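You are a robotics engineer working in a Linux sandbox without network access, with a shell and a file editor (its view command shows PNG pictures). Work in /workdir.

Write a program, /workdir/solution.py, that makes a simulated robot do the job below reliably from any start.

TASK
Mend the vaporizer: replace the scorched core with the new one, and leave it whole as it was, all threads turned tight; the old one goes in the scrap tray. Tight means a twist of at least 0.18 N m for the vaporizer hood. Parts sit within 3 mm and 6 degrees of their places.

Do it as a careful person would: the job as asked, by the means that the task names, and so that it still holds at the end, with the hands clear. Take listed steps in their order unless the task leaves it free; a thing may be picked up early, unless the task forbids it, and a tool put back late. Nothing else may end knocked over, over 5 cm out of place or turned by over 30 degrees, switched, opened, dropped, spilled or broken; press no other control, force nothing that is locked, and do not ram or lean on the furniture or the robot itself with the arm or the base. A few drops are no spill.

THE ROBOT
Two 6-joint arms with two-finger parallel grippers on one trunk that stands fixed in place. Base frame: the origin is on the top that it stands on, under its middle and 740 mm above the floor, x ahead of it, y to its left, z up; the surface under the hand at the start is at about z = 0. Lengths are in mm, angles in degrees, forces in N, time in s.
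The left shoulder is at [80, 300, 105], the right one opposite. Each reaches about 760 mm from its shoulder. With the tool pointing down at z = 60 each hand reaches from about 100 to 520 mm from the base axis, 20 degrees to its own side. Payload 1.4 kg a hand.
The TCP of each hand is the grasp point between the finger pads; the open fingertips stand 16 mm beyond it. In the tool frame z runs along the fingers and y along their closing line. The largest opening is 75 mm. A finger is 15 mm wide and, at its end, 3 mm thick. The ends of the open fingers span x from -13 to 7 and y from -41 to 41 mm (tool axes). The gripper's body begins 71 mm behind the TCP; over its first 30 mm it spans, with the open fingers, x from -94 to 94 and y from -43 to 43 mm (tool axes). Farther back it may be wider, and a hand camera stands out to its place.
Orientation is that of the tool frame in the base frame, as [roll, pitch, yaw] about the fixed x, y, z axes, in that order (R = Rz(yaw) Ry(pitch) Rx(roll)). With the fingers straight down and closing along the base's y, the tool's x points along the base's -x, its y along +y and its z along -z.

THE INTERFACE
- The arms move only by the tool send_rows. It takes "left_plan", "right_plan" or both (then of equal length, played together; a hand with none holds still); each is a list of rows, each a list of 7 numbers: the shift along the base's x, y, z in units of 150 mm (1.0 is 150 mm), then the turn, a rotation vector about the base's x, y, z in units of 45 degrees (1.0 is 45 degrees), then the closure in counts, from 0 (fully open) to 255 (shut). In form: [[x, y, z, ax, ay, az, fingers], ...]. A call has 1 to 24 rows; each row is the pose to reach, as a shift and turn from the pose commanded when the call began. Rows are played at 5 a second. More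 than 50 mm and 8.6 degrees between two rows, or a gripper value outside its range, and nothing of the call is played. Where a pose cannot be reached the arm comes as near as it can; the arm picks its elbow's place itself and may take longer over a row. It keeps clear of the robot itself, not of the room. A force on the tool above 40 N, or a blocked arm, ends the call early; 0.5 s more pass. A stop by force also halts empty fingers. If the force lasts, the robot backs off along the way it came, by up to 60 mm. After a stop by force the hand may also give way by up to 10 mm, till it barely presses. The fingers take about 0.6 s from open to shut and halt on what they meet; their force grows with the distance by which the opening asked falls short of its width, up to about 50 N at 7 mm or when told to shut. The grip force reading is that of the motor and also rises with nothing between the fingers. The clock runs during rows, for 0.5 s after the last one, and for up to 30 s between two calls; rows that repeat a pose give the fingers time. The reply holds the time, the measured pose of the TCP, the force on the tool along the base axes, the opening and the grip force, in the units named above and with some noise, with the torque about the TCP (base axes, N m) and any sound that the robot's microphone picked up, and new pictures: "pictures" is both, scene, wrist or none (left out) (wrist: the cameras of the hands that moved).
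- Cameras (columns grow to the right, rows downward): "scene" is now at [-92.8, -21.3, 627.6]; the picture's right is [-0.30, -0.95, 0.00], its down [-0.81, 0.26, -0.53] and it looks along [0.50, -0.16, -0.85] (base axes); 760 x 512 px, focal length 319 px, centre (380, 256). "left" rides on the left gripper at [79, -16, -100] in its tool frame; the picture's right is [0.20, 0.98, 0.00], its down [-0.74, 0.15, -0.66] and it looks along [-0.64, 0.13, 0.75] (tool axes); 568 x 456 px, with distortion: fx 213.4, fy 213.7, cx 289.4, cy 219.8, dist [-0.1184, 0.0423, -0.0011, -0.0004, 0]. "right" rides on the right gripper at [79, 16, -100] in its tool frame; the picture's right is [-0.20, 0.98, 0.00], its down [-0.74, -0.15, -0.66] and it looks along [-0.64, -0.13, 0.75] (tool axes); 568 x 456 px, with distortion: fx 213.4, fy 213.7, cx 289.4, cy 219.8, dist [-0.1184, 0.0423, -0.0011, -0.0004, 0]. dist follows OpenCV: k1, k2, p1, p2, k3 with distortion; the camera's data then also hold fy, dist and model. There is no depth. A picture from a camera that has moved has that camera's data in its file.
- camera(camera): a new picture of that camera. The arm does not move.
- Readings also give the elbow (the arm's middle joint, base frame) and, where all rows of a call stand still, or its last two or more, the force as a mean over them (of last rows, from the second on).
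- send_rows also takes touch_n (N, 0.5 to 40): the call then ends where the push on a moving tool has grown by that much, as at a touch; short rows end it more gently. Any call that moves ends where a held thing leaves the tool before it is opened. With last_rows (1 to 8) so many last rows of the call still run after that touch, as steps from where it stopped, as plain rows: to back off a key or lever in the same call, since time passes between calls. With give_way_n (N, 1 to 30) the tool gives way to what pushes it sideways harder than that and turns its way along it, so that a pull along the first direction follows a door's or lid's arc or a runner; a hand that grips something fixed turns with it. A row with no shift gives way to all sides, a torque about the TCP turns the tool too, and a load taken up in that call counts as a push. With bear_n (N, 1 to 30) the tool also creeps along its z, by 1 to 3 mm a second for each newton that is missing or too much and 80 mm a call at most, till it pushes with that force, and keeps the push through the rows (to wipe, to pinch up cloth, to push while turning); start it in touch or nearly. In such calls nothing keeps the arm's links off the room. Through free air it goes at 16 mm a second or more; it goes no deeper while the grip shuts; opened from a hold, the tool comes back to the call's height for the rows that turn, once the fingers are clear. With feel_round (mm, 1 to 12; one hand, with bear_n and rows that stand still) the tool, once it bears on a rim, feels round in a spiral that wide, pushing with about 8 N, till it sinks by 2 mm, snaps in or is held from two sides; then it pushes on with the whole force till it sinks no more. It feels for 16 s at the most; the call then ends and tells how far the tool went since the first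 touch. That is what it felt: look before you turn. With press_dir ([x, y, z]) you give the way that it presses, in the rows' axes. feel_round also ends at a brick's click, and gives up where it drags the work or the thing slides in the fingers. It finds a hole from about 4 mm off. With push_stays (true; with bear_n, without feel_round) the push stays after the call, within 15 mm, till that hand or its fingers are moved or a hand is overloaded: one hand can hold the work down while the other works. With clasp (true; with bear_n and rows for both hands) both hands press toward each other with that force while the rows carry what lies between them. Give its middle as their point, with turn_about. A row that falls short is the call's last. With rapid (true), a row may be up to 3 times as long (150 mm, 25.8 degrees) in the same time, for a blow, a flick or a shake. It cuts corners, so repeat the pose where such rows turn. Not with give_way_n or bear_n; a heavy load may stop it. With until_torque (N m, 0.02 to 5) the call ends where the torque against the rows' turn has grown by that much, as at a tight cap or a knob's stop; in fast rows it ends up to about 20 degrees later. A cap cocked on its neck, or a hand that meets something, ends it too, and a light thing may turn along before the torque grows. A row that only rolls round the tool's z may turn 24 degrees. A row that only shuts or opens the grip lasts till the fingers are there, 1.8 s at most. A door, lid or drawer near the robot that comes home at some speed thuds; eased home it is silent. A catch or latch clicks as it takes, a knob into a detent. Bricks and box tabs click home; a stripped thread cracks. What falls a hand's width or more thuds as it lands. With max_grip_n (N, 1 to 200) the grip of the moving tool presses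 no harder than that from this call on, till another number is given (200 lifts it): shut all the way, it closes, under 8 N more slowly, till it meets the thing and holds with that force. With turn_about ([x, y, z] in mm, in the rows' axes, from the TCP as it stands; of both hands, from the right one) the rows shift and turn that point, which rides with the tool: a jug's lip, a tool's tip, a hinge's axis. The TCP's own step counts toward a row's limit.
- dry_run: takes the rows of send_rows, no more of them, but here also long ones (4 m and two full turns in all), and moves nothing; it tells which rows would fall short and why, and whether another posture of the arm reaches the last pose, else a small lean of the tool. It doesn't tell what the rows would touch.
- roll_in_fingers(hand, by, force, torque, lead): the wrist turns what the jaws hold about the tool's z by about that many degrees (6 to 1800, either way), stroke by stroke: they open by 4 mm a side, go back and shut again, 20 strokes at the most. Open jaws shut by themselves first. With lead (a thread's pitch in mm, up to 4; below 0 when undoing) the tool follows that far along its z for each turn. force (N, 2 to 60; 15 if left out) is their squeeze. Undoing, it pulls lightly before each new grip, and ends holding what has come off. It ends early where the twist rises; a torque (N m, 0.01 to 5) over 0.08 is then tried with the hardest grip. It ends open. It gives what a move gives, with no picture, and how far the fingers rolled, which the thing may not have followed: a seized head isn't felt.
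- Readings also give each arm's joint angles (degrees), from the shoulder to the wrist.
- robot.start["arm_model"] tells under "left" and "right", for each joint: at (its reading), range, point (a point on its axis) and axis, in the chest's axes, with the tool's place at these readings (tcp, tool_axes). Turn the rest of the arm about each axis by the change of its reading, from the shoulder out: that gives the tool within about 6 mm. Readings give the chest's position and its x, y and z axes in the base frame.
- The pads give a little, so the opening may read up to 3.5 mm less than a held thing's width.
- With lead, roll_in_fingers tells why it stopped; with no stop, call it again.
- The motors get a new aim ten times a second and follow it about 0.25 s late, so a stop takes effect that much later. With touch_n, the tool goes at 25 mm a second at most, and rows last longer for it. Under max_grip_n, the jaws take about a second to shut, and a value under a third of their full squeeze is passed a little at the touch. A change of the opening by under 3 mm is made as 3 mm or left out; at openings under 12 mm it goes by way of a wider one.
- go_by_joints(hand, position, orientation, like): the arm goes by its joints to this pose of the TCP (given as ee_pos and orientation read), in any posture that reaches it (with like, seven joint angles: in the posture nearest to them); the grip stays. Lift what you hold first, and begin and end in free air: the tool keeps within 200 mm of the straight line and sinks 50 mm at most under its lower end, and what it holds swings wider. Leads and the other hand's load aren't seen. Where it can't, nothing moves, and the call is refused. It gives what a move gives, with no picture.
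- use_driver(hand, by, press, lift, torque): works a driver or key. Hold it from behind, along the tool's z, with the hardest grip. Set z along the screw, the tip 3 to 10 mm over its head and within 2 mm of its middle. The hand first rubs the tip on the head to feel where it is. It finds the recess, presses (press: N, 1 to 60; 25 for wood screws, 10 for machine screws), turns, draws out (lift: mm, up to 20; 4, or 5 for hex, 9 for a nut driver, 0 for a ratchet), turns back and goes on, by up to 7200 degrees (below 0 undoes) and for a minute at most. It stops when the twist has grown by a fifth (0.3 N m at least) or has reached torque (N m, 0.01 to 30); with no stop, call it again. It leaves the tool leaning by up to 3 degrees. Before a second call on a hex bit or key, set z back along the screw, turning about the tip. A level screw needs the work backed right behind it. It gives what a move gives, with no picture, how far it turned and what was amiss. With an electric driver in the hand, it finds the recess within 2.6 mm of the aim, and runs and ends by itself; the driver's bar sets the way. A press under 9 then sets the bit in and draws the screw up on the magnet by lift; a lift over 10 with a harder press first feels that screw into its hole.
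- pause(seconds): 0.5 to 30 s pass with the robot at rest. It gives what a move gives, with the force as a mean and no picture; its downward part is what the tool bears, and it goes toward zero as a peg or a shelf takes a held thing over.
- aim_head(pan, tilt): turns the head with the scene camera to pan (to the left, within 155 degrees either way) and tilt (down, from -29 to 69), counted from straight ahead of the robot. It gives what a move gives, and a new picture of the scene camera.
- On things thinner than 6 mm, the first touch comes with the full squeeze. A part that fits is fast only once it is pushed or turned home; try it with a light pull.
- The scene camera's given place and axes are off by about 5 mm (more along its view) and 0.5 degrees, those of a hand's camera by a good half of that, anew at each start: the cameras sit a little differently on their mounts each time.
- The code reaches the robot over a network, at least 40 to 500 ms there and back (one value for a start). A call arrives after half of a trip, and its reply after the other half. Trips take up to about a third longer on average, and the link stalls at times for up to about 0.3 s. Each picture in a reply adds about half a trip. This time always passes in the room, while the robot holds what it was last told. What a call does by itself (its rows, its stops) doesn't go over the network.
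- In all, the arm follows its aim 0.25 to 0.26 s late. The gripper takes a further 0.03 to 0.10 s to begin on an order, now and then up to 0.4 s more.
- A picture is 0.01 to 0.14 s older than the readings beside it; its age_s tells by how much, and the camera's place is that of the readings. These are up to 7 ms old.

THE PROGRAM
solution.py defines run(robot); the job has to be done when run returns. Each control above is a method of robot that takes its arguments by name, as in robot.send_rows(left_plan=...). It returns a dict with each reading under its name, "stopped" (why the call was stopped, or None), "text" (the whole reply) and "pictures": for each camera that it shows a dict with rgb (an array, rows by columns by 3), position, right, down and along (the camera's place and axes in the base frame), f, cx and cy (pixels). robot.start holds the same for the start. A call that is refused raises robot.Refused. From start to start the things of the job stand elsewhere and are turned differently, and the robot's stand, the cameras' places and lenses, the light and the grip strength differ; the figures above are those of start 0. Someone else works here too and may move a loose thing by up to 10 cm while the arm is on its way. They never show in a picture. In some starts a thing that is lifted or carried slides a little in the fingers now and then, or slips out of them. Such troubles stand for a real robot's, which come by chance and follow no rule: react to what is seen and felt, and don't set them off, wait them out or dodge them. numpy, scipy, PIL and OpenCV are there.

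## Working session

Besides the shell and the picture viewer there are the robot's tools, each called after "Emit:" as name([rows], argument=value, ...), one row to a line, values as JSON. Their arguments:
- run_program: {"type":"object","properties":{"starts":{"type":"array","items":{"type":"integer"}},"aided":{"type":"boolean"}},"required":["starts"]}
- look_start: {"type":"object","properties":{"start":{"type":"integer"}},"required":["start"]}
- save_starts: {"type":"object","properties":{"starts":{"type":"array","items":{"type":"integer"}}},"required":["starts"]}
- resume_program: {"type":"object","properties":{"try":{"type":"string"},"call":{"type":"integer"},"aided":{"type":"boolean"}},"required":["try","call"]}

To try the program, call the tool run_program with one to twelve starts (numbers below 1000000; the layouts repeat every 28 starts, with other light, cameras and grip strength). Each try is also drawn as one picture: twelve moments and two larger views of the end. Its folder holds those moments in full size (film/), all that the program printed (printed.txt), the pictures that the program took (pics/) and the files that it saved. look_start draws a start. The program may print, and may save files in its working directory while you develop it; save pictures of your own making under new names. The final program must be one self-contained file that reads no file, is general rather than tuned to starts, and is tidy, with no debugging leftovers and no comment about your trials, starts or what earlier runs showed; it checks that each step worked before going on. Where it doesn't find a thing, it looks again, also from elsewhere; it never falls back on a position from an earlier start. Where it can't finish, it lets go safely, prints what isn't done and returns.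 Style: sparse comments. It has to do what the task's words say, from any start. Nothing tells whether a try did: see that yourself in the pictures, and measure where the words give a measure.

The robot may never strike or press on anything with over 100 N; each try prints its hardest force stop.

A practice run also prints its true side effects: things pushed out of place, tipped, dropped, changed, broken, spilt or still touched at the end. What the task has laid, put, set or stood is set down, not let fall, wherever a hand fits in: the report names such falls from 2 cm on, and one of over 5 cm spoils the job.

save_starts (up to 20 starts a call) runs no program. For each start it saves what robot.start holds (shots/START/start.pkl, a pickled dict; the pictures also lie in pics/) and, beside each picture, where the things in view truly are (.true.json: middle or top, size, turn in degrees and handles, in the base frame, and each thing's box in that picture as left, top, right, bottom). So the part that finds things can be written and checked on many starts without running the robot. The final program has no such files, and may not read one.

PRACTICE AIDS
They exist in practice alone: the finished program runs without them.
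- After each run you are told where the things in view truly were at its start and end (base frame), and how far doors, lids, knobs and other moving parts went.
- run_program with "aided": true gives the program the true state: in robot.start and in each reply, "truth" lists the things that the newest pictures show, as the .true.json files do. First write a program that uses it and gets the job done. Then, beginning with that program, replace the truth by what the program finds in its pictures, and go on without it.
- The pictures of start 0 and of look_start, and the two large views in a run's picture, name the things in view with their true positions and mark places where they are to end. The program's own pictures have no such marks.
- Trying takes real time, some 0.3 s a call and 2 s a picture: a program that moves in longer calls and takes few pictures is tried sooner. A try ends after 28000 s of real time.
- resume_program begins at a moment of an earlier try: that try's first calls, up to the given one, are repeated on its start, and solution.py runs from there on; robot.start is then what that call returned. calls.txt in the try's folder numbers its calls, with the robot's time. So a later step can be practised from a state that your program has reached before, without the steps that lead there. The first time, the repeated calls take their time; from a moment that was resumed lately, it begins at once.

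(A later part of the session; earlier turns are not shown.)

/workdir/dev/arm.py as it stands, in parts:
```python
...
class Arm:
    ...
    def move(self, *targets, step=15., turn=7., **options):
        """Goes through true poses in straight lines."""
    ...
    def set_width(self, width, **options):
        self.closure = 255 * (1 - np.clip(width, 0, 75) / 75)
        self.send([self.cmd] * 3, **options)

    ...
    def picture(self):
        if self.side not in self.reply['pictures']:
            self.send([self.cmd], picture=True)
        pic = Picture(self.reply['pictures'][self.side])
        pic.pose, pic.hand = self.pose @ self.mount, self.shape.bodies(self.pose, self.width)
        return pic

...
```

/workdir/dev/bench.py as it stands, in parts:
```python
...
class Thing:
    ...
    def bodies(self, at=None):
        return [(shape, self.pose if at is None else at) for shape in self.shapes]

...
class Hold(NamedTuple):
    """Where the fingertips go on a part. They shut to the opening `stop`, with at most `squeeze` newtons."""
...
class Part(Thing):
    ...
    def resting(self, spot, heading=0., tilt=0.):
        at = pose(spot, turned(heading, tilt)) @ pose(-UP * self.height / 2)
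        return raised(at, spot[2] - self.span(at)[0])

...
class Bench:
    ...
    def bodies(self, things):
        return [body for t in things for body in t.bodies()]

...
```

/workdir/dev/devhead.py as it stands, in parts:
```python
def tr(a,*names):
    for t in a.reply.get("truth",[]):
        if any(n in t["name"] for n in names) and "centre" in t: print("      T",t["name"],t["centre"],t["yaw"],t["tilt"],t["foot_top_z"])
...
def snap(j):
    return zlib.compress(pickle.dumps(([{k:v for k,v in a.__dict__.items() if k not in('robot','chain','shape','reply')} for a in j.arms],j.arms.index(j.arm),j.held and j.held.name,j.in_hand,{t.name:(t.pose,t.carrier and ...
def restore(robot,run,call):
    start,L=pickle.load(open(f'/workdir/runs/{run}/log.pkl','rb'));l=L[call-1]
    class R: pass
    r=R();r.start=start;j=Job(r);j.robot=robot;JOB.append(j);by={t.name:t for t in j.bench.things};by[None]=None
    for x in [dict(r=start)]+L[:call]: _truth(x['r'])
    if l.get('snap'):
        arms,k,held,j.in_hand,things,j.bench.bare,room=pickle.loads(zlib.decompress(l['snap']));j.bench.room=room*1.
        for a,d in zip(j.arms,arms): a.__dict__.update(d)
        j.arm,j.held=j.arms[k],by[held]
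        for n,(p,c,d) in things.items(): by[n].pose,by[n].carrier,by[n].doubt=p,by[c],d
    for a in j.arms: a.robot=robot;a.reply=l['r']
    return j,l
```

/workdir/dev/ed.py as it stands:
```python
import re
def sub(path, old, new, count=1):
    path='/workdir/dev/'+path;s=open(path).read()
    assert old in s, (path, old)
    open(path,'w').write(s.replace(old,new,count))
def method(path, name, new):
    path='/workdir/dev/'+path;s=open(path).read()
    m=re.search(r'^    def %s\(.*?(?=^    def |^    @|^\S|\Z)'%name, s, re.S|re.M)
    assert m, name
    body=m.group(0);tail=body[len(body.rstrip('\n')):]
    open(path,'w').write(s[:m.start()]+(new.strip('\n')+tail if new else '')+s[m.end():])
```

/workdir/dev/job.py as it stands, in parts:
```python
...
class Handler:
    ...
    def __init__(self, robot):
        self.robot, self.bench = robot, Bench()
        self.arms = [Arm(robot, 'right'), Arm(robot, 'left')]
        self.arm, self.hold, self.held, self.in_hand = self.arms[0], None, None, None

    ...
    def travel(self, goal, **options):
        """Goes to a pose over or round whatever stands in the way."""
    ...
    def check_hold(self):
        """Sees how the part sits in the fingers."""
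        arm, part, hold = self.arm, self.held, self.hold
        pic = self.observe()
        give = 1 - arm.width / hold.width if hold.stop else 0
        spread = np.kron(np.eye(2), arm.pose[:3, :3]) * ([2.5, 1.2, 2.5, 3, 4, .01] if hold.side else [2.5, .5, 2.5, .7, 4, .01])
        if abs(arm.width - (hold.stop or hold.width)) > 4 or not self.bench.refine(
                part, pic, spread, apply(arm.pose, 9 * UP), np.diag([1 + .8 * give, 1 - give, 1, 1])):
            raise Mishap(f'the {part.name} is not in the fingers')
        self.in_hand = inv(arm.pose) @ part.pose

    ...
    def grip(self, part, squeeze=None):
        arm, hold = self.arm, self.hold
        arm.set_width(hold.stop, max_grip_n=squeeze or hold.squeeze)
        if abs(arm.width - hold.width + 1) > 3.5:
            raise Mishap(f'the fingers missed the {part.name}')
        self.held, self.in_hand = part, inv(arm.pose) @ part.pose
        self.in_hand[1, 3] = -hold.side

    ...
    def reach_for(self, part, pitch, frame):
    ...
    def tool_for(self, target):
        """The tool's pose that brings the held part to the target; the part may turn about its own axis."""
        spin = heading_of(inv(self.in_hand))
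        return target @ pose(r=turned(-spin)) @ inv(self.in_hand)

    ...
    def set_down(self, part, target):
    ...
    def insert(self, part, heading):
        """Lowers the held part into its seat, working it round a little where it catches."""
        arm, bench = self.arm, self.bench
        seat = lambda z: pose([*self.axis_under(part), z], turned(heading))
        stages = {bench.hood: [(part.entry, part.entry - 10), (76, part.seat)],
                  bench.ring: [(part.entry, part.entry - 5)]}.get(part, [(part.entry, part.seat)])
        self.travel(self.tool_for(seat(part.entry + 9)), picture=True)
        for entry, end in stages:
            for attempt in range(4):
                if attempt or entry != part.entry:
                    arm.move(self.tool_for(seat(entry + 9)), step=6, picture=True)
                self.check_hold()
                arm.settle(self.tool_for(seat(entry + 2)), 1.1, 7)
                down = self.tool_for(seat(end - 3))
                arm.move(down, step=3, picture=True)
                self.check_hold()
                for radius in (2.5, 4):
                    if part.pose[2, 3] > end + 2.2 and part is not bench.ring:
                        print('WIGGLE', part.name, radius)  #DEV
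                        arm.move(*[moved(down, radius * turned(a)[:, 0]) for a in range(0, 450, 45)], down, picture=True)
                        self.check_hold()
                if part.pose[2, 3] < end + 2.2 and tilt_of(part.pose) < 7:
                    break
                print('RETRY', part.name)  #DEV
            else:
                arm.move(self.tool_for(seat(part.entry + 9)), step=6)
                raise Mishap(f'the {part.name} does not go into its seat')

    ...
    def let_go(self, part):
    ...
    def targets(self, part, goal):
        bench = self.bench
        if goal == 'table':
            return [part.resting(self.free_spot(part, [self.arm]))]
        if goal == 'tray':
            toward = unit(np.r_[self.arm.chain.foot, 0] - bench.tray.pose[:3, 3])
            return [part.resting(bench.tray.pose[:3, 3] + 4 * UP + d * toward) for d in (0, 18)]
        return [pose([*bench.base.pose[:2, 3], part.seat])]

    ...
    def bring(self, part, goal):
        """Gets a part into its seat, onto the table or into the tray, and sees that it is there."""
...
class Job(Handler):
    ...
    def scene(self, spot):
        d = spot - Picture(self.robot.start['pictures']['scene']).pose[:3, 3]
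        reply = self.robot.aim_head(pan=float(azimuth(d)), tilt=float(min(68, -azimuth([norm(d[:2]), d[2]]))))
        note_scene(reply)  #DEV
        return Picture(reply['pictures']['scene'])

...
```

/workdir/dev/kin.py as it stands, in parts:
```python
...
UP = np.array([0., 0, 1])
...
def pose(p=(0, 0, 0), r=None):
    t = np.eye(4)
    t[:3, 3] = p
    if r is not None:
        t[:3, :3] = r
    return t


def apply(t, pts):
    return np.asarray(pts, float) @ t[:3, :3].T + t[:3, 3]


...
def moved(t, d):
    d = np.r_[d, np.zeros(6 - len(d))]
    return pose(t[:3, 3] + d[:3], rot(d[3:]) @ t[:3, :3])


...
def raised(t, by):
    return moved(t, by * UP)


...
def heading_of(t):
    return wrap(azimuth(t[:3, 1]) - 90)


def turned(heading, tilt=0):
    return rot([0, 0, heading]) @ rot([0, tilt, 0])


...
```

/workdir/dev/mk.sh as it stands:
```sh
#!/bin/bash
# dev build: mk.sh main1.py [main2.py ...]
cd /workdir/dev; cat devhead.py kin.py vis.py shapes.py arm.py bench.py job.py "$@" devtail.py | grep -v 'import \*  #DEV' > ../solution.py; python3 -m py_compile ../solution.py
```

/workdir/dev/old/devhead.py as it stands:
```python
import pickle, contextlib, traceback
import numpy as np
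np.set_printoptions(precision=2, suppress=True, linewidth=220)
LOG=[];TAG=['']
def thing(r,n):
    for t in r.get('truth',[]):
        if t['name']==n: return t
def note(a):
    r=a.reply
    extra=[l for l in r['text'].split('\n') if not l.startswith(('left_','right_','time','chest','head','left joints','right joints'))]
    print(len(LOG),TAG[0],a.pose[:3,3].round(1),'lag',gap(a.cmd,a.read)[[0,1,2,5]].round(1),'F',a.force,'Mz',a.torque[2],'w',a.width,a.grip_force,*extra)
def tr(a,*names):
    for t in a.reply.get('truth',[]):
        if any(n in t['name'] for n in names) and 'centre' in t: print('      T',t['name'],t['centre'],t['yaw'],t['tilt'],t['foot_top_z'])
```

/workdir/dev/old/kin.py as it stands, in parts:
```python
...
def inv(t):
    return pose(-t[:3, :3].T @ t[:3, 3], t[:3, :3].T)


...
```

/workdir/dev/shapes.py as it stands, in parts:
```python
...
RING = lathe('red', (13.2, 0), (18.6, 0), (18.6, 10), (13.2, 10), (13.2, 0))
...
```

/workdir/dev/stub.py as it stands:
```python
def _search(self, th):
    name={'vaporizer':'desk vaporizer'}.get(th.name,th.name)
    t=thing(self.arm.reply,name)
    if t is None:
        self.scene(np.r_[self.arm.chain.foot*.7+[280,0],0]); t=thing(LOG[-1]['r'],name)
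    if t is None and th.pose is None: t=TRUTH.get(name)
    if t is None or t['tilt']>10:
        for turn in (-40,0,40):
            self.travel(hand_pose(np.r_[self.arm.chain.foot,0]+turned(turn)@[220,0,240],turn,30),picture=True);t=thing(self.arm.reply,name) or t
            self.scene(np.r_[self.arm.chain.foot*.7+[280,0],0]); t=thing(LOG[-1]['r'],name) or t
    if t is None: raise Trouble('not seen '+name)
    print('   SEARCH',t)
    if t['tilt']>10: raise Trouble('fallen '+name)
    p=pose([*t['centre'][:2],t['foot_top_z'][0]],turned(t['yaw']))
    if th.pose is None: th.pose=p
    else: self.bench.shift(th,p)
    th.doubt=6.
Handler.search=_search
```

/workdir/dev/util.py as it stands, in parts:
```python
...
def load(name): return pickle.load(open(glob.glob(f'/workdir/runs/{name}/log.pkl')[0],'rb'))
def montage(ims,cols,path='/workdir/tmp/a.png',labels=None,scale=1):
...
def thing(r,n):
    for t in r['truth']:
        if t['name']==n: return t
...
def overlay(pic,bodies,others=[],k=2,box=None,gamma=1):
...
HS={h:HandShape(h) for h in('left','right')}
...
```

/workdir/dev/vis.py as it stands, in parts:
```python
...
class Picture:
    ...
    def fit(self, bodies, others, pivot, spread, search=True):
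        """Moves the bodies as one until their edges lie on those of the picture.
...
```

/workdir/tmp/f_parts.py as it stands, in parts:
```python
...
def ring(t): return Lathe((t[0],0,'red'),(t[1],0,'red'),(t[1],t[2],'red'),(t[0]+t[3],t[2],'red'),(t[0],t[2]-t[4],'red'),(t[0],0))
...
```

```bash
cd /workdir/runs; tail -n +140 016_start0/out.txt | grep -v 'sight\|travel\|^  File\|^    ' | cut -c1-150
```

```text
78 ring>table [ 275.8 -108.   132.7] lag [0. 0. 0. 0.] F [-0.3, -0.2, 0.2] Mz -0.01 w 27.4 3.1 stopped in row 6 (right hand): the held thing left the 
79 ring>table [ 274.8 -108.   132.9] lag [-0.3 -2.3 -4.5  0.2] F [0.9, -0.7, -0.5] Mz 0.04 w 27.4 3.1
   fit seal ring 0.5 [ 276.5 -105.7  115.3] tilt 7.0 moved [ 0.4  0.7 -3.4] ERR [-1.5  0.3 -0.7] ttilt 1
80 ring>table [ 424.1 -194.5   55.9] lag [1.3 1.  3.  0.2] F [0.0, 0.4, 0.2] Mz 0.04 w 27.4 3.4
   fit seal ring 0.65 [ 430.4 -193.    38.1] tilt 1.2 moved [ 1.7  0.3 -1.1] ERR [-0.6 -1.  -3.9] ttilt 7
81 ring>table [ 422.5 -196.9   31. ] lag [ 1.1 -0.3 -0.9 -0.1] F [1.5, 1.2, 1.5] Mz 0.01 w 27.4 3.3
82 ring>table [ 422.2 -196.4   21. ] lag [ 2.2 -1.1  5.2  0.2] F [0.3, 0.1, 2.0] Mz 0.04 w 27.4 3.3
83 ring>table [ 423.6 -195.8   18.6] lag [ 3.9 -1.6  7.8 -0.1] F [0.5, -0.3, 4.2] Mz -0.01 w 27.7 3.5
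84 ring>table [ 423.7 -196.    18.9] lag [ 0.3 -0.7  0.3 -0.1] F [-0.7, 0.8, 2.0] Mz 0.03 w 27.4 2.9
85 ring>table [ 423.8 -196.    18.9] lag [ 0.4 -0.8  0.3 -0.1] F [0.2, -0.9, 0.3] Mz 0.02 w 57.4 0.1
86 ring>table [ 423.4 -196.3   33.7] lag [-2.2 -1.3 -7.3  0. ] F [0.3, 0.4, -0.8] Mz -0.01 w 57.4 0.1
87 ring>table [ 426.3 -196.    55.3] lag [-2.5 -1.6 -7.4  0.1] F [-0.5, -1.4, -0.8] Mz 0.03 w 57.4 0.0
   fit seal ring 0.94 [ 428.8 -195.1    2.8] tilt 0.0 moved [-1.5 -1.1  1.8] ERR [-2.2 -1.1 -2.2] ttilt 0
88 core>tray [ 274.6 -107.6  133.5] lag [ 0.6 -0.1 -1.6 -0.3] F [0.3, 1.5, 0.8] Mz 0.0 w 57.4 0.0
   fit scorched core 0.87 [ 276.6 -106.5   85.2] tilt 1.4 moved [-0.1 -0.8  0.7] ERR [-2.4 -0.5  0.2] ttilt 0
   SEARCH {'name': 'scrap tray', 'centre': [445.0, -443.0, 11.0], 'size': [130.0, 100.0, 22.0], 'yaw': -128.0, 'tilt': 0, 'foot_top_z': [0.0, 22.0]}
   plan scorched core 3.1 (12, np.float64(42.0), np.float64(-20.0), array([ 445., -443.,    4.]))
89 core>tray [ 274.1 -107.5  133. ] lag [ 0.5 -0.  -1.7 -0.2] F [1.0, 0.0, 0.7] Mz -0.03 w 44.5 0.0
90 core>tray [ 272.7 -108.4  106.7] lag [-1.3 -0.1  2.8 -0.1] F [0.7, 0.6, 1.0] Mz -0.02 w 44.5 0.0
91 core>tray [ 272.9 -108.   105.7] lag [-1.1  0.2  1.8 -0. ] F [0.8, 0.5, 0.3] Mz 0.04 w 23.0 24.8
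92 core>tray [ 273.8 -108.7  126.2] lag [-0.6 -0.4 -4.6  0. ] F [-0.2, 0.3, -0.9] Mz -0.01 w 23.0 24.4
   fit scorched core 0.89 [ 276.8 -106.   105. ] tilt 1.5 moved [ 0.3  0.1 -0.4] ERR [-2.2 -0.   0. ] ttilt 0
93 core>tray [ 439.3 -445.3   74.6] lag [-0.6 -2.  -6.4 -0. ] F [2.3, -1.3, -0.7] Mz 0.04 w 23.0 24.9
   fit scorched core 0.57 [ 443.6 -447.1   53.7] tilt 0.4 moved [ 0.2 -0.2 -0. ] ERR [-4.4 -2.1 -2.3] ttilt 1
94 core>tray [ 440.3 -442.8   54. ] lag [ 0.1 -2.3  3.8 -0.3] F [-0.5, 0.0, 0.9] Mz 0.02 w 23.0 24.9
95 core>tray [ 441.  -441.7   42.4] lag [ 0.5 -2.5  4.2 -0.5] F [-0.8, -0.4, 1.3] Mz -0.04 w 23.0 24.5
96 core>tray [ 441.  -442.    42.6] lag [ 0.9 -1.6  9.4 -0.4] F [0.6, -0.9, 5.7] Mz -0.02 w 23.0 24.9
97 core>tray [ 441.  -442.1   43. ] lag [ 0.  -0.1  0.4 -0. ] F [-1.8, 0.3, -0.5] Mz -0.01 w 23.0 24.9
98 core>tray [ 441.  -442.2   43. ] lag [-0.1 -0.4  0.4 -0.1] F [-1.2, 0.3, -0.3] Mz -0.03 w 44.0 0.1
99 core>tray [ 442.4 -442.7   68.8] lag [ 0.1  0.1 -7.7  0. ] F [0.8, 0.2, -1.0] Mz 0.0 w 44.0 0.0
   fit scorched core 0.6 [ 445.8 -443.8   22.3] tilt 0.0 moved [ 0.6 -0.1  0.6] ERR [-5.2 -2.8 -1.7] ttilt 0
100 core>seat [ 369.6 -286.2   71.1] lag [ 2.6  0.6  3.3 -0.3] F [-0.1, -0.4, -0.3] Mz -0.02 w 44.0 0.1
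   fit new core 0.92 [ 366.8 -288.5   20.3] tilt 0.0 moved [-4.2 -2.5 -0.2] ERR [-4.2 -2.5  0.3] ttilt 0
   plan new core 1.3 (12, np.float64(2.0), np.float64(42.0), array([ 276.71, -105.49,   64.  ]))
101 core>seat [ 364.3 -289.    42. ] lag [1.3 0.2 3.1 0.1] F [-1.9, -0.5, 0.0] Mz 0.02 w 44.0 0.0
102 core>seat [ 363.5 -289.2   40.1] lag [0.5 0.3 1.1 0.1] F [0.3, 0.4, 1.0] Mz 0.02 w 22.7 24.1
103 core>seat [ 362.5 -289.5   63.9] lag [-2.8  0.1 -7.   0.1] F [0.7, 0.6, -2.4] Mz 0.01 w 22.7 24.7
   fit new core 0.88 [ 365.6 -289.5   44.1] tilt 1.5 moved [-0.1  0.1 -0. ] ERR [-4.4 -2.5  0.1] ttilt 1
104 core>seat [ 274.8 -108.3  123.5] lag [ 1.5 -0.8 -1.4 -0.4] F [1.4, 1.0, -0.2] Mz -0.01 w 22.7 24.1
   fit new core 0.62 [ 277.3 -105.8  103.3] tilt 1.0 moved [-0.   0.1 -0.1] ERR [-2.7 -0.8  1.3] ttilt 1
105 core>seat [ 273.8 -108.8  118. ] lag [ 0.  -0.5  0.5 -0.5] F [1.1, 1.0, 1.1] Mz -0.03 w 22.7 24.5
106 core>seat [ 273.5 -108.1  105.4] lag [-0.3  0.3  7.5 -0.4] F [1.3, 1.3, 6.1] Mz 0.0 w 22.7 24.5
   fit new core 0.92 [ 276.2 -105.6   85.9] tilt 0.2 moved [-0.2 -0.1  0.1] ERR [-2.8 -0.6  0.9] ttilt 1
107 core>seat [ 273.5 -108.1  105.8] lag [ 0.   0.   0.3 -0. ] F [1.2, 0.5, 1.7] Mz -0.05 w 22.7 24.3
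108 core>seat [ 273.3 -108.2  105.5] lag [-0.3 -0.1  0.   0. ] F [1.3, -0.2, 1.2] Mz 0.02 w 43.7 0.0
109 core>seat [ 273.4 -108.3  132.2] lag [-0.9 -0.4 -5.6  0.2] F [-0.8, 0.0, -0.6] Mz 0.02 w 43.7 0.1
   fit new core 0.85 [ 276.5 -105.6   85.8] tilt 1.2 moved [-0.  -0.3  1.3] ERR [-2.5 -0.6  0.8] ttilt 0
110 ring>seat [ 426.2 -195.7   58.6] lag [ 1.4 -0.1  4.  -0. ] F [0.5, 0.5, 0.4] Mz 0.01 w 43.7 0.0
   fit seal ring 0.92 [ 427.9 -195.3    2.5] tilt 0.0 moved [-0.8 -0.2 -0.2] ERR [-3.1 -1.3 -2.5] ttilt 0
   plan seal ring inf None
Traceback (most recent call last):
<run_path>.Trouble: the seal ring cannot be taken from where it is
```

```bash
cd /workdir; cat > tmp/sq.py <<'EOF'
import sys;sys.path.insert(0,'/workdir/dev')
from util import *
ims=[];lab=[]
for st,calls in ((0,(70,79,80)),(1,(72,73)),(4,(74,)),(5,(72,)),(8,(72,))):
    s,L=load(f'016_start{st}')
    for i in calls:
        l=L[i-1];r=l['r'];p=Picture(r['pictures']['right']);p.pose=l['pose']@l['mount'];hand=HS['right'].bodies(l['pose'],r['right_width'])
        at=pose(apply(l['pose'],[-1,0,9])-[0,0,12],turned(heading_of(l['pose'])))
        best=[]
        for sx in (1,1.05,1.1,1.15,1.2,1.3):
          for sy in (.72,.76,.8,.85):
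            S=np.diag([sx,sy,1,1]);m,f,_=p.fit([(RING,at@S)],hand,at[:3,3],np.kron(np.eye(2),l['pose'][:3,:3])*[2.5,.5,2.5,3,5,.01]);best.append((round(f,2),sx,sy,m@at@S))
        best.sort(key=lambda b:-b[0]);print(st,i,r['right_width'],[b[:3] for b in best[:4]],thing(r,'seal ring'))
        ims.append(overlay(p,[(RING,best[0][3])],hand,k=3,box=(at[:3,3],52)));lab.append((st,i))
montage(ims,4,labels=lab)
EOF
python3 tmp/sq.py
```

```text
0 70 28.3 [(np.float64(0.59), 1.05, 0.76), (np.float64(0.59), 1.05, 0.8), (np.float64(0.57), 1, 0.8), (np.float64(0.56), 1.1, 0.8)] {'name': 'seal ring', 'centre': [278.0, -105.0, 117.0], 'size': [37.0, 37.0, 10.0], 'yaw': -163.0, 'tilt': 1, 'foot_top_z': [111.0, 123.0]}
0 79 27.4 [(np.float64(0.59), 1, 0.76), (np.float64(0.58), 1, 0.72), (np.float64(0.57), 1.05, 0.76), (np.float64(0.56), 1.1, 0.76)] {'name': 'seal ring', 'centre': [278.0, -106.0, 116.0], 'size': [37.0, 37.0, 10.0], 'yaw': -167.0, 'tilt': 1, 'foot_top_z': [110.0, 121.0]}
0 80 27.4 [(np.float64(0.94), 1, 0.72), (np.float64(0.94), 1, 0.76), (np.float64(0.94), 1.05, 0.76), (np.float64(0.92), 1.05, 0.8)] {'name': 'seal ring', 'centre': [431.0, -192.0, 42.0], 'size': [37.0, 37.0, 10.0], 'yaw': 147.0, 'tilt': 7, 'foot_top_z': [34.0, 50.0]}
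1 72 27.0 [(np.float64(0.76), 1, 0.72), (np.float64(0.76), 1.05, 0.76), (np.float64(0.73), 1, 0.76), (np.float64(0.73), 1.1, 0.76)] {'name': 'seal ring', 'centre': [287.0, -141.0, 116.0], 'size': [37.0, 37.0, 10.0], 'yaw': -153.0, 'tilt': 1, 'foot_top_z': [110.0, 121.0]}
1 73 27.0 [(np.float64(0.93), 1, 0.72), (np.float64(0.93), 1.05, 0.72), (np.float64(0.92), 1, 0.76), (np.float64(0.92), 1.05, 0.76)] {'name': 'seal ring', 'centre': [236.0, -424.0, 38.0], 'size': [37.0, 37.0, 10.0], 'yaw': 119.0, 'tilt': 10, 'foot_top_z': [28.0, 47.0]}
4 74 26.9 [(np.float64(0.45), 1.05, 0.72), (np.float64(0.45), 1.05, 0.76), (np.float64(0.44), 1, 0.76), (np.float64(0.44), 1.05, 0.8)] {'name': 'seal ring', 'centre': [184.0, -176.0, 117.0], 'size': [37.0, 37.0, 10.0], 'yaw': -80.0, 'tilt': 1, 'foot_top_z': [112.0, 123.0]}
5 72 27.3 [(np.float64(0.34), 1, 0.76), (np.float64(0.32), 1, 0.72), (np.float64(0.32), 1, 0.85), (np.float64(0.32), 1.05, 0.72)] {'name': 'seal ring', 'centre': [250.0, -109.0, 114.0], 'size': [37.0, 37.0, 10.0], 'yaw': -139.0, 'tilt': 17, 'foot_top_z': [102.0, 125.0]}
8 72 27.9 [(np.float64(0.49), 1, 0.8), (np.float64(0.48), 1.05, 0.8), (np.float64(0.47), 1.1, 0.76), (np.float64(0.47), 1.1, 0.8)] {'name': 'seal ring', 'centre': [281.0, -133.0, 112.0], 'size': [37.0, 37.0, 10.0], 'yaw': -89.0, 'tilt': 1, 'foot_top_z': [106.0, 117.0]}
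```

View /workdir/tmp/a.png

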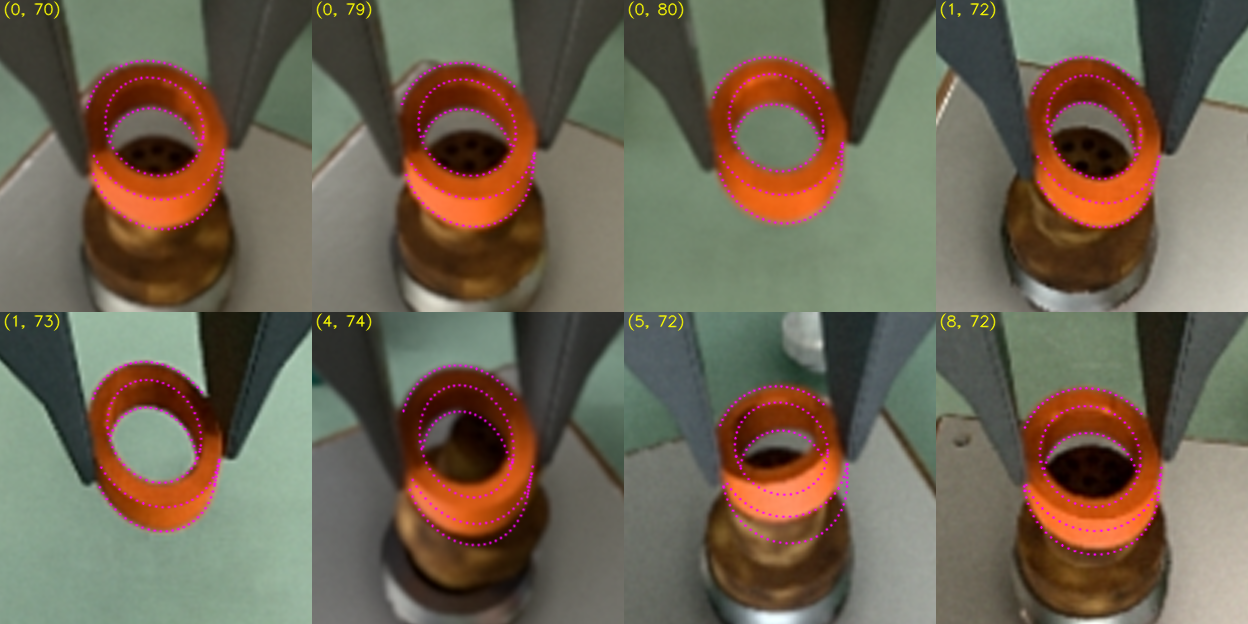

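```bash
cd /workdir/dev; python3 - <<'EOF'
from ed import *
J='job.py'
sub(J,'np.diag([1 + .8 * give, 1 - give, 1, 1])','np.diag([1, 1 - give, 1, 1])')
sub(J,"return [pose([*bench.base.pose[:2, 3], part.seat])]","return [pose([*bench.base.pose[:2, 3], part.entry + 3 if self.hold.side else part.seat])]")
sub('devhead.py',"j.held and j.held.name,j.in_hand,{","j.held and j.held.name,(j.in_hand,j.hold and tuple(j.hold)),{")
sub('devhead.py',"j.bench.room=room*1.\n","j.bench.room=room*1.\n        if isinstance(j.in_hand,tuple): j.in_hand,j.hold=j.in_hand[0],j.in_hand[1] and Hold(*j.in_hand[1])\n")
EOF
cat > x10.py <<'EOF'
def run(robot):
    j,l=restore(robot,'016_start0',110);a=j.arm;b=j.bench;ring=b.ring
    def mv(*t,**k):
        for _ in range(2):
            try: return a.move(*t,**k)
            except Slipped as m: t=t[-1:]
    def sw(w,**k):
        try: a.set_width(w,**k)
        except Slipped as m: print('stop')
    def look():
        a.picture();t=thing(a.reply,'seal ring');print('      ring below TCP',round(a.pose[2,3]-t['centre'][2],1),'tilt',t['tilt'],'core',(thing(a.reply,'new core') or {}).get('centre'))
    for ask,f,shut in ((28,200,0),(28,12,1),(30,200,0),(28,12,0)):
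        j.bring(ring,'seat');tr(a,'ring')
        print('=====',ask,f,shut)
        j.hold=Hold(10,37,f,5,stop=ask)
        plan=j.plan(ring,j.targets(ring,'table'));j.reach_for(ring,*plan[:2]);j.grip(ring);look();h=a.pose.copy()
        mv(raised(h,20),step=4,picture=True);look()
        mv(raised(h,18-(2 if shut else 6)),step=3,picture=True);look()
        if shut: sw(0,max_grip_n=15,picture=True);look()
        mv(raised(h,28),step=6,picture=True);look()
        far=moved(h,[20,-120,40,0,0,-30])
        mv(far,raised(h,28),far,step=26,picture=True);look()
        ring.carrier=None
        j.travel(j.tool_for(raised(plan[2],35)),picture=True);look();j.set_down(ring,plan[2]);look();j.let_go(ring);ring.doubt=6
EOF
./mk.sh stub.py x10.py
```

```text
(no output)
```

Emit:
resume_program(try="016_start0", call=110, aided=true)

```text
start 0: the program ran to its end; ended at 354 s after 24 calls; force stops 0; side effects: none; picture: runs/017_start0/film.png
truly, at the start (base frame, mm): desk vaporizer middle [279.0, -105.0, 38.0], turned -161.0 degrees; new core middle [371.0, -286.0, 20.0], turned 101.0 degrees; mouthpiece middle [279.0, -105.0, 173.0], turned -161.0 degrees; vaporizer hood middle [279.0, -105.0, 110.0], turned -161.0 degrees; scrap tray inside top [445.0, -443.0, 4.0], turned -128.0 degrees; scrap tray middle [445.0, -443.0, 11.0], turned -128.0 degrees; tissue box middle [620.0, -380.0, 63.0], turned -71.0 degrees; leaflet middle [541.0, 87.0, 133.0], turned -86.0 degrees; vape box middle [620.0, -590.0, 11.0], turned -56.0 degrees
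truly, at the end (base frame, mm): desk vaporizer middle [279.0, -105.0, 38.0], turned -161.0 degrees; new core middle [279.0, -105.0, 85.0], turned 141.0 degrees; seal ring middle [283.0, -117.0, 102.0], turned -179.0 degrees; herb chamber middle [269.0, -266.0, 17.0], turned 165.0 degrees; screen cap middle [268.0, -266.0, 36.0], turned 166.0 degrees; mouthpiece middle [180.0, 22.0, 111.0], turned -109.0 degrees; vaporizer hood middle [180.0, 21.0, 48.0], turned -107.0 degrees; scorched core middle [451.0, -441.0, 24.0], turned 119.0 degrees; scrap tray inside top [445.0, -443.0, 4.0], turned -128.0 degrees; leaflet middle [542.0, 89.0, 133.0], turned -85.0 degrees; scrap tray middle [445.0, -443.0, 11.0], turned -128.0 degrees; tissue box middle [620.0, -380.0, 63.0], turned -71.0 degrees
cpu 3 RETRY seal ring | RETRY seal ring | RETRY seal ring | RETRY seal ring | MISHAP the seal ring does not go into its seat | KeyError: 'scene'
```

```bash
cd /workdir/runs; cat 017_start0/out.txt | grep -v 'sight\|travel\|^  File\|^    [a-z~^]' | cut -c1-140 | sed 's/F \[[^]]*\] Mz [-0-9.]*//' | head -120
```

```text
   fit seal ring 0.92 [ 427.9 -195.3    2.5] tilt 0.0 moved [-0.8 -0.2 -0.2]
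   plan seal ring 5.1 (2, np.float64(16.0), np.float64(42.0), array([ 276.55, -105.21,  108.  ]))
1 ring>seat [ 426.1 -196.1   56.8] lag [ 1.3 -0.5  2.1 -0.1]  w 21.0 0.0
2 ring>seat [ 424.3 -183.2   57.3] lag [ 2.  -0.7  4.5  0.1]  w 21.0 0.0
3 ring>seat [ 423.4 -181.2   22.4] lag [ 1.9  0.   7.9 -0.1]  w 21.0 0.1
4 ring>seat [ 424.3 -181.1   21.7] lag [ 3.2  0.8  8.7 -0.5]  w 21.0 0.0
5 ring>seat [ 422.  -181.5   17.2] lag [ 1.7  0.6  5.7 -0.4]  w 21.0 0.0
6 ring>seat [ 420.4 -182.4   14.9] lag [ 0.1 -0.3  3.3 -0.1]  w 7.3 30.9
7 ring>seat [ 420.5 -183.2   38.4] lag [-1.6 -1.4 -7.5 -0.1]  w 7.3 31.3
   fit seal ring 0.95 [ 427.4 -196.    26. ] tilt 1.0 moved [-0.6  0.4 -0.1] ERR [-3.6 -2.  -2. ] ttilt 1
8 ring>seat [264.6 -96.6 132. ] lag [ 0.   0.2  3.7 -0.1]  w 7.3 30.9
   fit seal ring 0.88 [ 276.6 -104.9  119. ] tilt 0.5 moved [ 0.4  0.1 -0.3] ERR [-1.4  0.1 -0. ] ttilt 1
9 ring>seat [264.4 -96.6 125.4] lag [-0.2  0.8  2.8 -0.3]  w 7.3 30.8
10 ring>seat [264.5 -96.8 121. ] lag [-0.2  0.8  9.4 -0.3]  w 7.3 30.6
   fit seal ring 0.87 [ 276.6 -105.   107.8] tilt 0.7 moved [ 0.2  0.  -0.4] ERR [-1.4  0.  -1.2] ttilt 1
RETRY seal ring
11 ring>seat [264.3 -97.9 131.6] lag [-1.3 -1.3 -1.   0.2]  w 7.3 31.1
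   fit seal ring 0.89 [ 276.4 -106.1  118.5] tilt 0.4 moved [-0.1  0.   0.2] ERR [-1.6 -0.1 -0.5] ttilt 1
12 ring>seat [264.5 -96.7 124.4] lag [ 0.2  0.6  1.7 -0.1]  w 7.3 31.0
13 ring>seat [265.3 -97.5 121.2] lag [-0.5  1.4  9.3  0.2]  w 7.3 30.9
   fit seal ring 0.9 [ 277.4 -105.6  108.2] tilt 0.9 moved [ 0. -0. -0.] ERR [-1.6  0.4 -0.8] ttilt 1
RETRY seal ring
14 ring>seat [264.8 -97.7 132.1] lag [-0.7 -1.2 -0.5  0.2]  w 7.3 30.9
   fit seal ring 0.88 [ 276.9 -105.8  118.6] tilt 0.3 moved [ 0.1  0.  -0.2] ERR [-1.1  0.2 -0.4] ttilt 1
15 ring>seat [264.7 -97.  124.9] lag [ 0.7  0.2  1.9 -0.3]  w 7.3 31.1
16 ring>seat [265.5 -96.8 121. ] lag [ 0.8  1.3  9.  -0.3]  w 7.3 30.8
   fit seal ring 0.87 [ 277.5 -105.   107.8] tilt 1.1 moved [-0.1 -0.  -0. ] ERR [-1.5  0.  -1.2] ttilt 1
RETRY seal ring
17 ring>seat [265.3 -97.8 132.6] lag [-0.4 -1.2  0.1  0. ]  w 7.3 30.4
   fit seal ring 0.89 [ 277.5 -106.3  119.6] tilt 0.9 moved [-0.1 -0.   0.2] ERR [-1.5  0.7 -0.4] ttilt 1
18 ring>seat [264.6 -96.7 123.8] lag [ 0.6  0.6 -1.1 -0.1]  w 7.3 31.0
19 ring>seat [265.  -98.  124.4] lag [ 0.3  0.3 -1.2  0.1]  w 7.3 31.1
20 ring>seat [265.2 -97.1 121.3] lag [ 1.   0.4  9.6 -0. ]  w 7.3 30.8
   fit seal ring 0.89 [ 277.4 -105.3  108.2] tilt 1.3 moved [ 0.1  0.  -0.1] ERR [-1.6  0.7 -0.8] ttilt 1
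RETRY seal ring
21 ring>seat [264.  -97.2 132.9] lag [-1.3 -0.9  0.3 -0.3]  w 7.3 30.8
MISHAP the seal ring does not go into its seat
22 ring>seat [263.9 -97.3 132.7] lag [-1.3 -1.1  0.1 -0.2]  w 59.9 0.1
23 ring>seat [264.  -97.9 162.9] lag [-0.8 -1.2 -0.2 -0.1]  w 59.9 0.0
24 ring>seat [ 224.1 -440.1  247.2] lag [ 0.7 -1.1  0.5 -0.1]  w 59.9 0.1
Traceback (most recent call last):
<run_path>.Mishap: the seal ring does not go into its seat

During handling of the above exception, another exception occurred:

Traceback (most recent call last):
KeyError: 'scene'
```

```bash
cd /workdir/dev; python3 - <<'EOF'
from ed import *
J='job.py'
sub(J,'''        stages = {bench.hood: [(part.entry, part.entry - 10), (76, part.seat)],
                  bench.ring: [(part.entry, part.entry - 5)]}.get(part, [(part.entry, part.seat)])
''','''        stages = [(part.entry, part.seat)]
        if part is bench.hood:
            stages = [(part.entry, part.entry - 10), (bench.base.height, part.seat)]
        elif self.hold.side:  # the finger inside the ring lands on the core
            stages = [(part.entry, part.entry - apply(inv(self.in_hand), 16 * UP)[2])]
''')
sub(J,"d = spot - Picture(self.robot.start['pictures']['scene']).pose[:3, 3]","d = spot - self.head")
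sub(J,"        self.arms = [Arm","        self.head = np.array(robot.start['pictures']['scene']['position'])\n        self.arms = [Arm")
EOF
./mk.sh stub.py x10.py
```

```text
(no output)
```

Emit:
resume_program(try="016_start0", call=110, aided=true)

```text
start 0: the program ran to its end; ended at 383 s after 40 calls; force stops 0; side effects: none; picture: runs/018_start0/film.png
truly, at the start (base frame, mm): desk vaporizer middle [279.0, -105.0, 38.0], turned -161.0 degrees; new core middle [371.0, -286.0, 20.0], turned 101.0 degrees; mouthpiece middle [279.0, -105.0, 173.0], turned -161.0 degrees; vaporizer hood middle [279.0, -105.0, 110.0], turned -161.0 degrees; scrap tray inside top [445.0, -443.0, 4.0], turned -128.0 degrees; scrap tray middle [445.0, -443.0, 11.0], turned -128.0 degrees; tissue box middle [620.0, -380.0, 63.0], turned -71.0 degrees; leaflet middle [541.0, 87.0, 133.0], turned -86.0 degrees; vape box middle [620.0, -590.0, 11.0], turned -56.0 degrees
truly, at the end (base frame, mm): desk vaporizer middle [279.0, -105.0, 38.0], turned -161.0 degrees; new core middle [279.0, -106.0, 85.0], turned 142.0 degrees; seal ring middle [281.0, -107.0, 103.0], turned -179.0 degrees; herb chamber middle [269.0, -266.0, 17.0], turned 165.0 degrees; screen cap middle [268.0, -266.0, 36.0], turned 166.0 degrees; mouthpiece middle [180.0, 22.0, 111.0], turned -109.0 degrees; vaporizer hood middle [180.0, 21.0, 48.0], turned -107.0 degrees; scorched core middle [451.0, -441.0, 24.0], turned 119.0 degrees; scrap tray inside top [445.0, -443.0, 4.0], turned -128.0 degrees; leaflet middle [542.0, 89.0, 133.0], turned -85.0 degrees; scrap tray middle [445.0, -443.0, 11.0], turned -128.0 degrees
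cpu 4 <run_path>.Trouble: fallen seal ring
```

```bash
cd /workdir/runs; cat 018_start0/out.txt | grep -v 'sight\|travel\|^  File\|^    [a-z~^]' | cut -c1-140 | sed 's/F \[[^]]*\] Mz [-0-9.]*//' | tail -n +12 | head -120
```

```text
   fit seal ring 0.92 [ 275.8 -104.5  119.1] tilt 0.7 moved [ 0.1  0.2 -0. ] ERR [-2.2  0.5  0.1] ttilt 0
9 ring>seat [264.9 -95.  127.3] lag [-0.1  1.2  2.9 -0.3]  w 6.7 29.0
10 ring>seat [265.8 -96.6 126.2] lag [-0.2  1.   2.3 -0.2]  w 6.7 29.3
11 ring>seat [266.  -96.1 121.1] lag [ 0.4  0.6  6.4 -0.2]  w 6.7 28.8
   fit seal ring 0.84 [ 277.4 -105.2  106.4] tilt 0.7 moved [ 0.2  0.  -0.4] ERR [-1.6  0.8 -0.6] ttilt 1
12 ring>seat [265.8 -96.4 121.5] lag [ 0.  -0.2  0.2  0. ]  w 6.7 28.7
13 ring>seat [266.  -95.7 122. ] lag [ 0.3  0.3  0.7 -0.1]  w 21.8 0.2
14 ring>seat [266.2 -95.9 140. ] lag [-0.6 -0.9 -0.3  0.1]  w 21.8 0.0
   fit seal ring 0.85 [ 278.2 -106.    91.9] tilt 0.3 moved [ 1.6 -0.5 -0.1] ERR [-1.8  0.  -0.1] ttilt 0
      T seal ring [280.0, -106.0, 92.0] 175.0 0 [87.0, 97.0]
===== 28 200 0
   plan seal ring 5.8 (5, np.float64(42.0), np.float64(12.0), array([ 380., -234.,    0.]))
15 ring>seat [266.2 -95.7 140. ] lag [-0.5 -0.9 -0.3 -0. ]  w 56.8 0.1
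16 ring>seat [ 278.  -107.3  137.8] lag [-0.1  1.6 -1.9 -0.2]  w 56.8 0.1
17 ring>seat [ 277.6 -107.1  103.6] lag [ 0.9  0.3  0.5 -0.2]  w 56.8 0.2
18 ring>seat [ 277.3 -106.7  106.3] lag [ 1.8 -0.3  1.9 -0.1]  w 56.8 0.0
19 ring>seat [ 277.6 -106.2  105.9] lag [ 2.2  0.1  1.5 -0.1]  w 35.0 50.0
20 ring>seat [ 277.6 -106.2  105.9] lag [ 2.2  0.1  1.5 -0.1]  w 35.0 49.8
      ring below TCP 13.9 tilt 0 core [280.0, -106.0, 85.0]
21 ring>seat [ 277.5 -106.1  126.2] lag [0. 0. 0. 0.]  w 28.3 0.0 stopped in row 7 (right hand): the held thing left
22 ring>seat [ 277.4 -105.1  125.4] lag [-0.3  1.5  1.1  0. ]  w 28.3 0.1
      ring below TCP 21.4 tilt 22 core [280.0, -106.0, 85.0]
23 ring>seat [ 276.9 -103.7  120.6] lag [-1.2  3.5  3.1 -0.2]  w 28.3 0.6
      ring below TCP 16.6 tilt 21 core [280.0, -106.0, 85.0]
24 ring>seat [ 277.5 -105.8  132.9] lag [-1.7  0.4 -1.4 -0.1]  w 28.3 0.1
      ring below TCP 29.9 tilt 24 core [279.0, -106.0, 85.0]
25 ring>seat [ 297.6 -227.3  143.7] lag [ 2.4  1.  -1.9  0.4]  w 28.3 0.1
      ring below TCP 40.7 tilt 24 core [279.0, -106.0, 85.0]
26 ring>seat [ 380.4 -234.8   54.1] lag [-2.9 -0.7  0.2 -0.2]  w 28.3 0.0
      ring below TCP -48.9 tilt 24 core [279.0, -106.0, 85.0]
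27 ring>seat [ 380.2 -234.6   28.5] lag [ 2.1 -0.6  4.1 -0.3]  w 28.3 0.0
28 ring>seat [ 380.5 -234.8   16.2] lag [ 2.6 -1.2  3.8 -0.2]  w 28.3 0.0
29 ring>seat [ 380.4 -234.2   15. ] lag [ 2.6 -0.9  7.6  0.1]  w 28.3 0.2
30 ring>seat [ 380.4 -234.2   15. ] lag [ 2.6 -0.9  7.6  0.1]  w 28.3 0.0
      ring below TCP -88.0 tilt 24 core [279.0, -106.0, 85.0]
31 ring>seat [ 380.4 -234.5   15.3] lag [ 0.  -0.4  0.3 -0. ]  w 28.3 0.0
32 ring>seat [ 379.5 -230.9   16.4] lag [-1.   3.7  1.4  0.2]  w 57.1 0.2
33 ring>seat [ 378.8 -230.9   34.1] lag [-3.2  1.5 -5.7  0.1]  w 57.1 0.0
34 ring>seat [ 378.4 -233.7   57.5] lag [ 0.7  2.3 -0.8 -0.1]  w 57.1 0.0
   fit seal ring 0.0 [ 382.2 -235.5    1.4] tilt 0.0 moved [ 1.1 -1.4  0.4] ERR [ 101.2 -128.5 -101.6] ttilt 24
35 ring>seat [ 224.2 -437.6  246.7] lag [ 0.7 -0.  -4.   0.2]  w 57.1 0.0
36 scene
37 ring>seat [ 274.5 -301.4  248.6] lag [-0.2 -1.2 -0.9 -0.5]  w 57.1 0.1
38 scene
39 ring>seat [ 225.5 -163.2  246.6] lag [ 1.  -0.9 -0.2 -0.2]  w 57.1 0.1
40 scene
   SEARCH {'name': 'seal ring', 'centre': [281.0, -107.0, 103.0], 'size': [37.0, 37.0, 10.0], 'yaw': -179.0, 'tilt': 24, 'foot_top_z': [88.0
Traceback (most recent call last):
<run_path>.Trouble: fallen seal ring
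```

```bash
cd /workdir/dev; cat > x10.py <<'EOF'
def run(robot):
    j,l=restore(robot,'016_start0',110);a=j.arm;b=j.bench;ring=b.ring
    def mv(*t,**k):
        for _ in range(2):
            try: return a.move(*t,**k)
            except Slipped as m: t=t[-1:];print('>> stop')
    def sw(w,**k):
        try: a.set_width(w,**k)
        except Slipped as m: print('>> stop')
    def look(tag):
        a.picture();t=thing(a.reply,'seal ring');print('>>',tag,'ring below TCP',round(a.pose[2,3]-t['centre'][2],1),'tilt',t['tilt'],'w',a.width,a.reply['right_finger_force'],'core',(thing(a.reply,'new core') or {}).get('centre'))
    for ask,step,then in ((33.5,10,28),(33.5,6,29),(33.5,15,26),(32.5,10,28),(32.5,15,0),(34,10,28),(32,6,28)):
        j.bring(ring,'seat');tr(a,'ring')
        print('>> =====',ask,step,then)
        j.hold=Hold(10,37,200,5,stop=ask)
        plan=j.plan(ring,[ring.resting(np.array([360,-310.,0]))]);j.reach_for(ring,*plan[:2]);j.grip(ring);print('>> grip',a.width,round(a.pose[2,3]-92,1));h=a.pose.copy()
        mv(raised(h,28),step=step,picture=True);look('lifted')
        sw(then,picture=True,max_grip_n=20);look('shut')
        far=moved(h,[20,-120,40,0,0,-30])
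        mv(far,raised(h,28),far,step=26)
        ring.carrier=None
        j.travel(j.tool_for(raised(plan[2],35)),picture=True);look('carried');j.set_down(ring,plan[2]);j.let_go(ring);ring.doubt=6
EOF
./mk.sh stub.py x10.py
```

```text
(no output)
```

Emit:
resume_program(try="016_start0", call=110, aided=true)

```text
start 0: the program ran to its end; ended at 426 s after 59 calls; force stops 0; side effects: none; picture: runs/019_start0/film.png
truly, at the start (base frame, mm): desk vaporizer middle [279.0, -105.0, 38.0], turned -161.0 degrees; new core middle [371.0, -286.0, 20.0], turned 101.0 degrees; mouthpiece middle [279.0, -105.0, 173.0], turned -161.0 degrees; vaporizer hood middle [279.0, -105.0, 110.0], turned -161.0 degrees; scrap tray inside top [445.0, -443.0, 4.0], turned -128.0 degrees; scrap tray middle [445.0, -443.0, 11.0], turned -128.0 degrees; tissue box middle [620.0, -380.0, 63.0], turned -71.0 degrees; leaflet middle [541.0, 87.0, 133.0], turned -86.0 degrees; vape box middle [620.0, -590.0, 11.0], turned -56.0 degrees
truly, at the end (base frame, mm): desk vaporizer middle [279.0, -105.0, 38.0], turned -161.0 degrees; new core middle [279.0, -105.0, 85.0], turned 141.0 degrees; seal ring middle [282.0, -108.0, 103.0], turned 178.0 degrees; herb chamber middle [269.0, -266.0, 17.0], turned 165.0 degrees; screen cap middle [268.0, -266.0, 36.0], turned 166.0 degrees; mouthpiece middle [180.0, 22.0, 111.0], turned -109.0 degrees; vaporizer hood middle [180.0, 21.0, 48.0], turned -107.0 degrees; scorched core middle [451.0, -441.0, 24.0], turned 119.0 degrees; scrap tray inside top [445.0, -443.0, 4.0], turned -128.0 degrees; leaflet middle [542.0, 88.0, 133.0], turned -85.0 degrees; scrap tray middle [445.0, -443.0, 11.0], turned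 -128.0 degrees
cpu 6 <run_path>.Trouble: fallen seal ring
```

```bash
cd /workdir/runs; cat 019_start0/out.txt | grep '^>>\|^[A-Z<]' | cut -c1-140
```

```text
>> ===== 33.5 10 28
>> grip 35.3 11.9
>> stop
>> lifted ring below TCP 14.4 tilt 2 w 32.5 1.4 core [279.0, -106.0, 85.0]
>> shut ring below TCP 18.5 tilt 1 w 26.6 4.0 core [279.0, -106.0, 85.0]
>> carried ring below TCP 16.6 tilt 2 w 26.6 3.1 core [279.0, -106.0, 85.0]
>> ===== 33.5 6 29
>> grip 36.1 13.6
>> stop
>> lifted ring below TCP 17.5 tilt 0 w 33.3 0.4 core [279.0, -105.0, 85.0]
>> shut ring below TCP 31.7 tilt 40 w 29.7 0.1 core [279.0, -105.0, 85.0]
>> carried ring below TCP -47.5 tilt 40 w 29.7 0.0 core [279.0, -105.0, 85.0]
Traceback (most recent call last):
<run_path>.Trouble: fallen seal ring
```

```bash
cd /workdir/dev; python3 - <<'EOF'
from ed import *
sub('x10.py',"for ask,step,then in ((33.5,10,28),(33.5,6,29),(33.5,15,26),(32.5,10,28),(32.5,15,0),(34,10,28),(32,6,28)):","for ask,step,then in ((0,15,25),(0,15,200),(0,15,12),(0,6,25),(0,30,12),(0,6,200),(0,6,12),(0,15,8),(0,30,200)):")
sub('x10.py',"j.hold=Hold(10,37,200,5,stop=ask)","j.hold=Hold(8.5,37,then,2,stop=ask)")
sub('x10.py',"        sw(then,picture=True,max_grip_n=20);look('shut')\n","")
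EOF
./mk.sh stub.py x10.py
```

```text
(no output)
```

Emit:
resume_program(try="016_start0", call=110, aided=true)

```text
start 0: the program ran to its end; ended at 334 s after 14 calls; force stops 0; side effects: none; picture: runs/020_start0/film.png
truly, at the start (base frame, mm): desk vaporizer middle [279.0, -105.0, 38.0], turned -161.0 degrees; new core middle [371.0, -286.0, 20.0], turned 101.0 degrees; mouthpiece middle [279.0, -105.0, 173.0], turned -161.0 degrees; vaporizer hood middle [279.0, -105.0, 110.0], turned -161.0 degrees; scrap tray inside top [445.0, -443.0, 4.0], turned -128.0 degrees; scrap tray middle [445.0, -443.0, 11.0], turned -128.0 degrees; tissue box middle [620.0, -380.0, 63.0], turned -71.0 degrees; leaflet middle [541.0, 87.0, 133.0], turned -86.0 degrees; vape box middle [620.0, -590.0, 11.0], turned -56.0 degrees
truly, at the end (base frame, mm): desk vaporizer middle [279.0, -105.0, 38.0], turned -161.0 degrees; new core middle [279.0, -106.0, 85.0], turned 141.0 degrees; seal ring middle [278.0, -104.0, 103.0], turned 174.0 degrees; herb chamber middle [269.0, -266.0, 17.0], turned 165.0 degrees; screen cap middle [268.0, -266.0, 36.0], turned 166.0 degrees; mouthpiece middle [180.0, 22.0, 111.0], turned -109.0 degrees; vaporizer hood middle [180.0, 21.0, 48.0], turned -107.0 degrees; leaflet middle [542.0, 89.0, 133.0], turned -85.0 degrees; scrap tray middle [445.0, -443.0, 11.0], turned -128.0 degrees
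cpu 2 <run_path>.Trouble: the seal ring cannot be taken from where it is
```

```bash
cd /workdir/runs; cat 020_start0/out.txt | grep '^>>\|^[A-Z<]' | cut -c1-140
```

```text
Traceback (most recent call last):
<run_path>.Trouble: the seal ring cannot be taken from where it is
```

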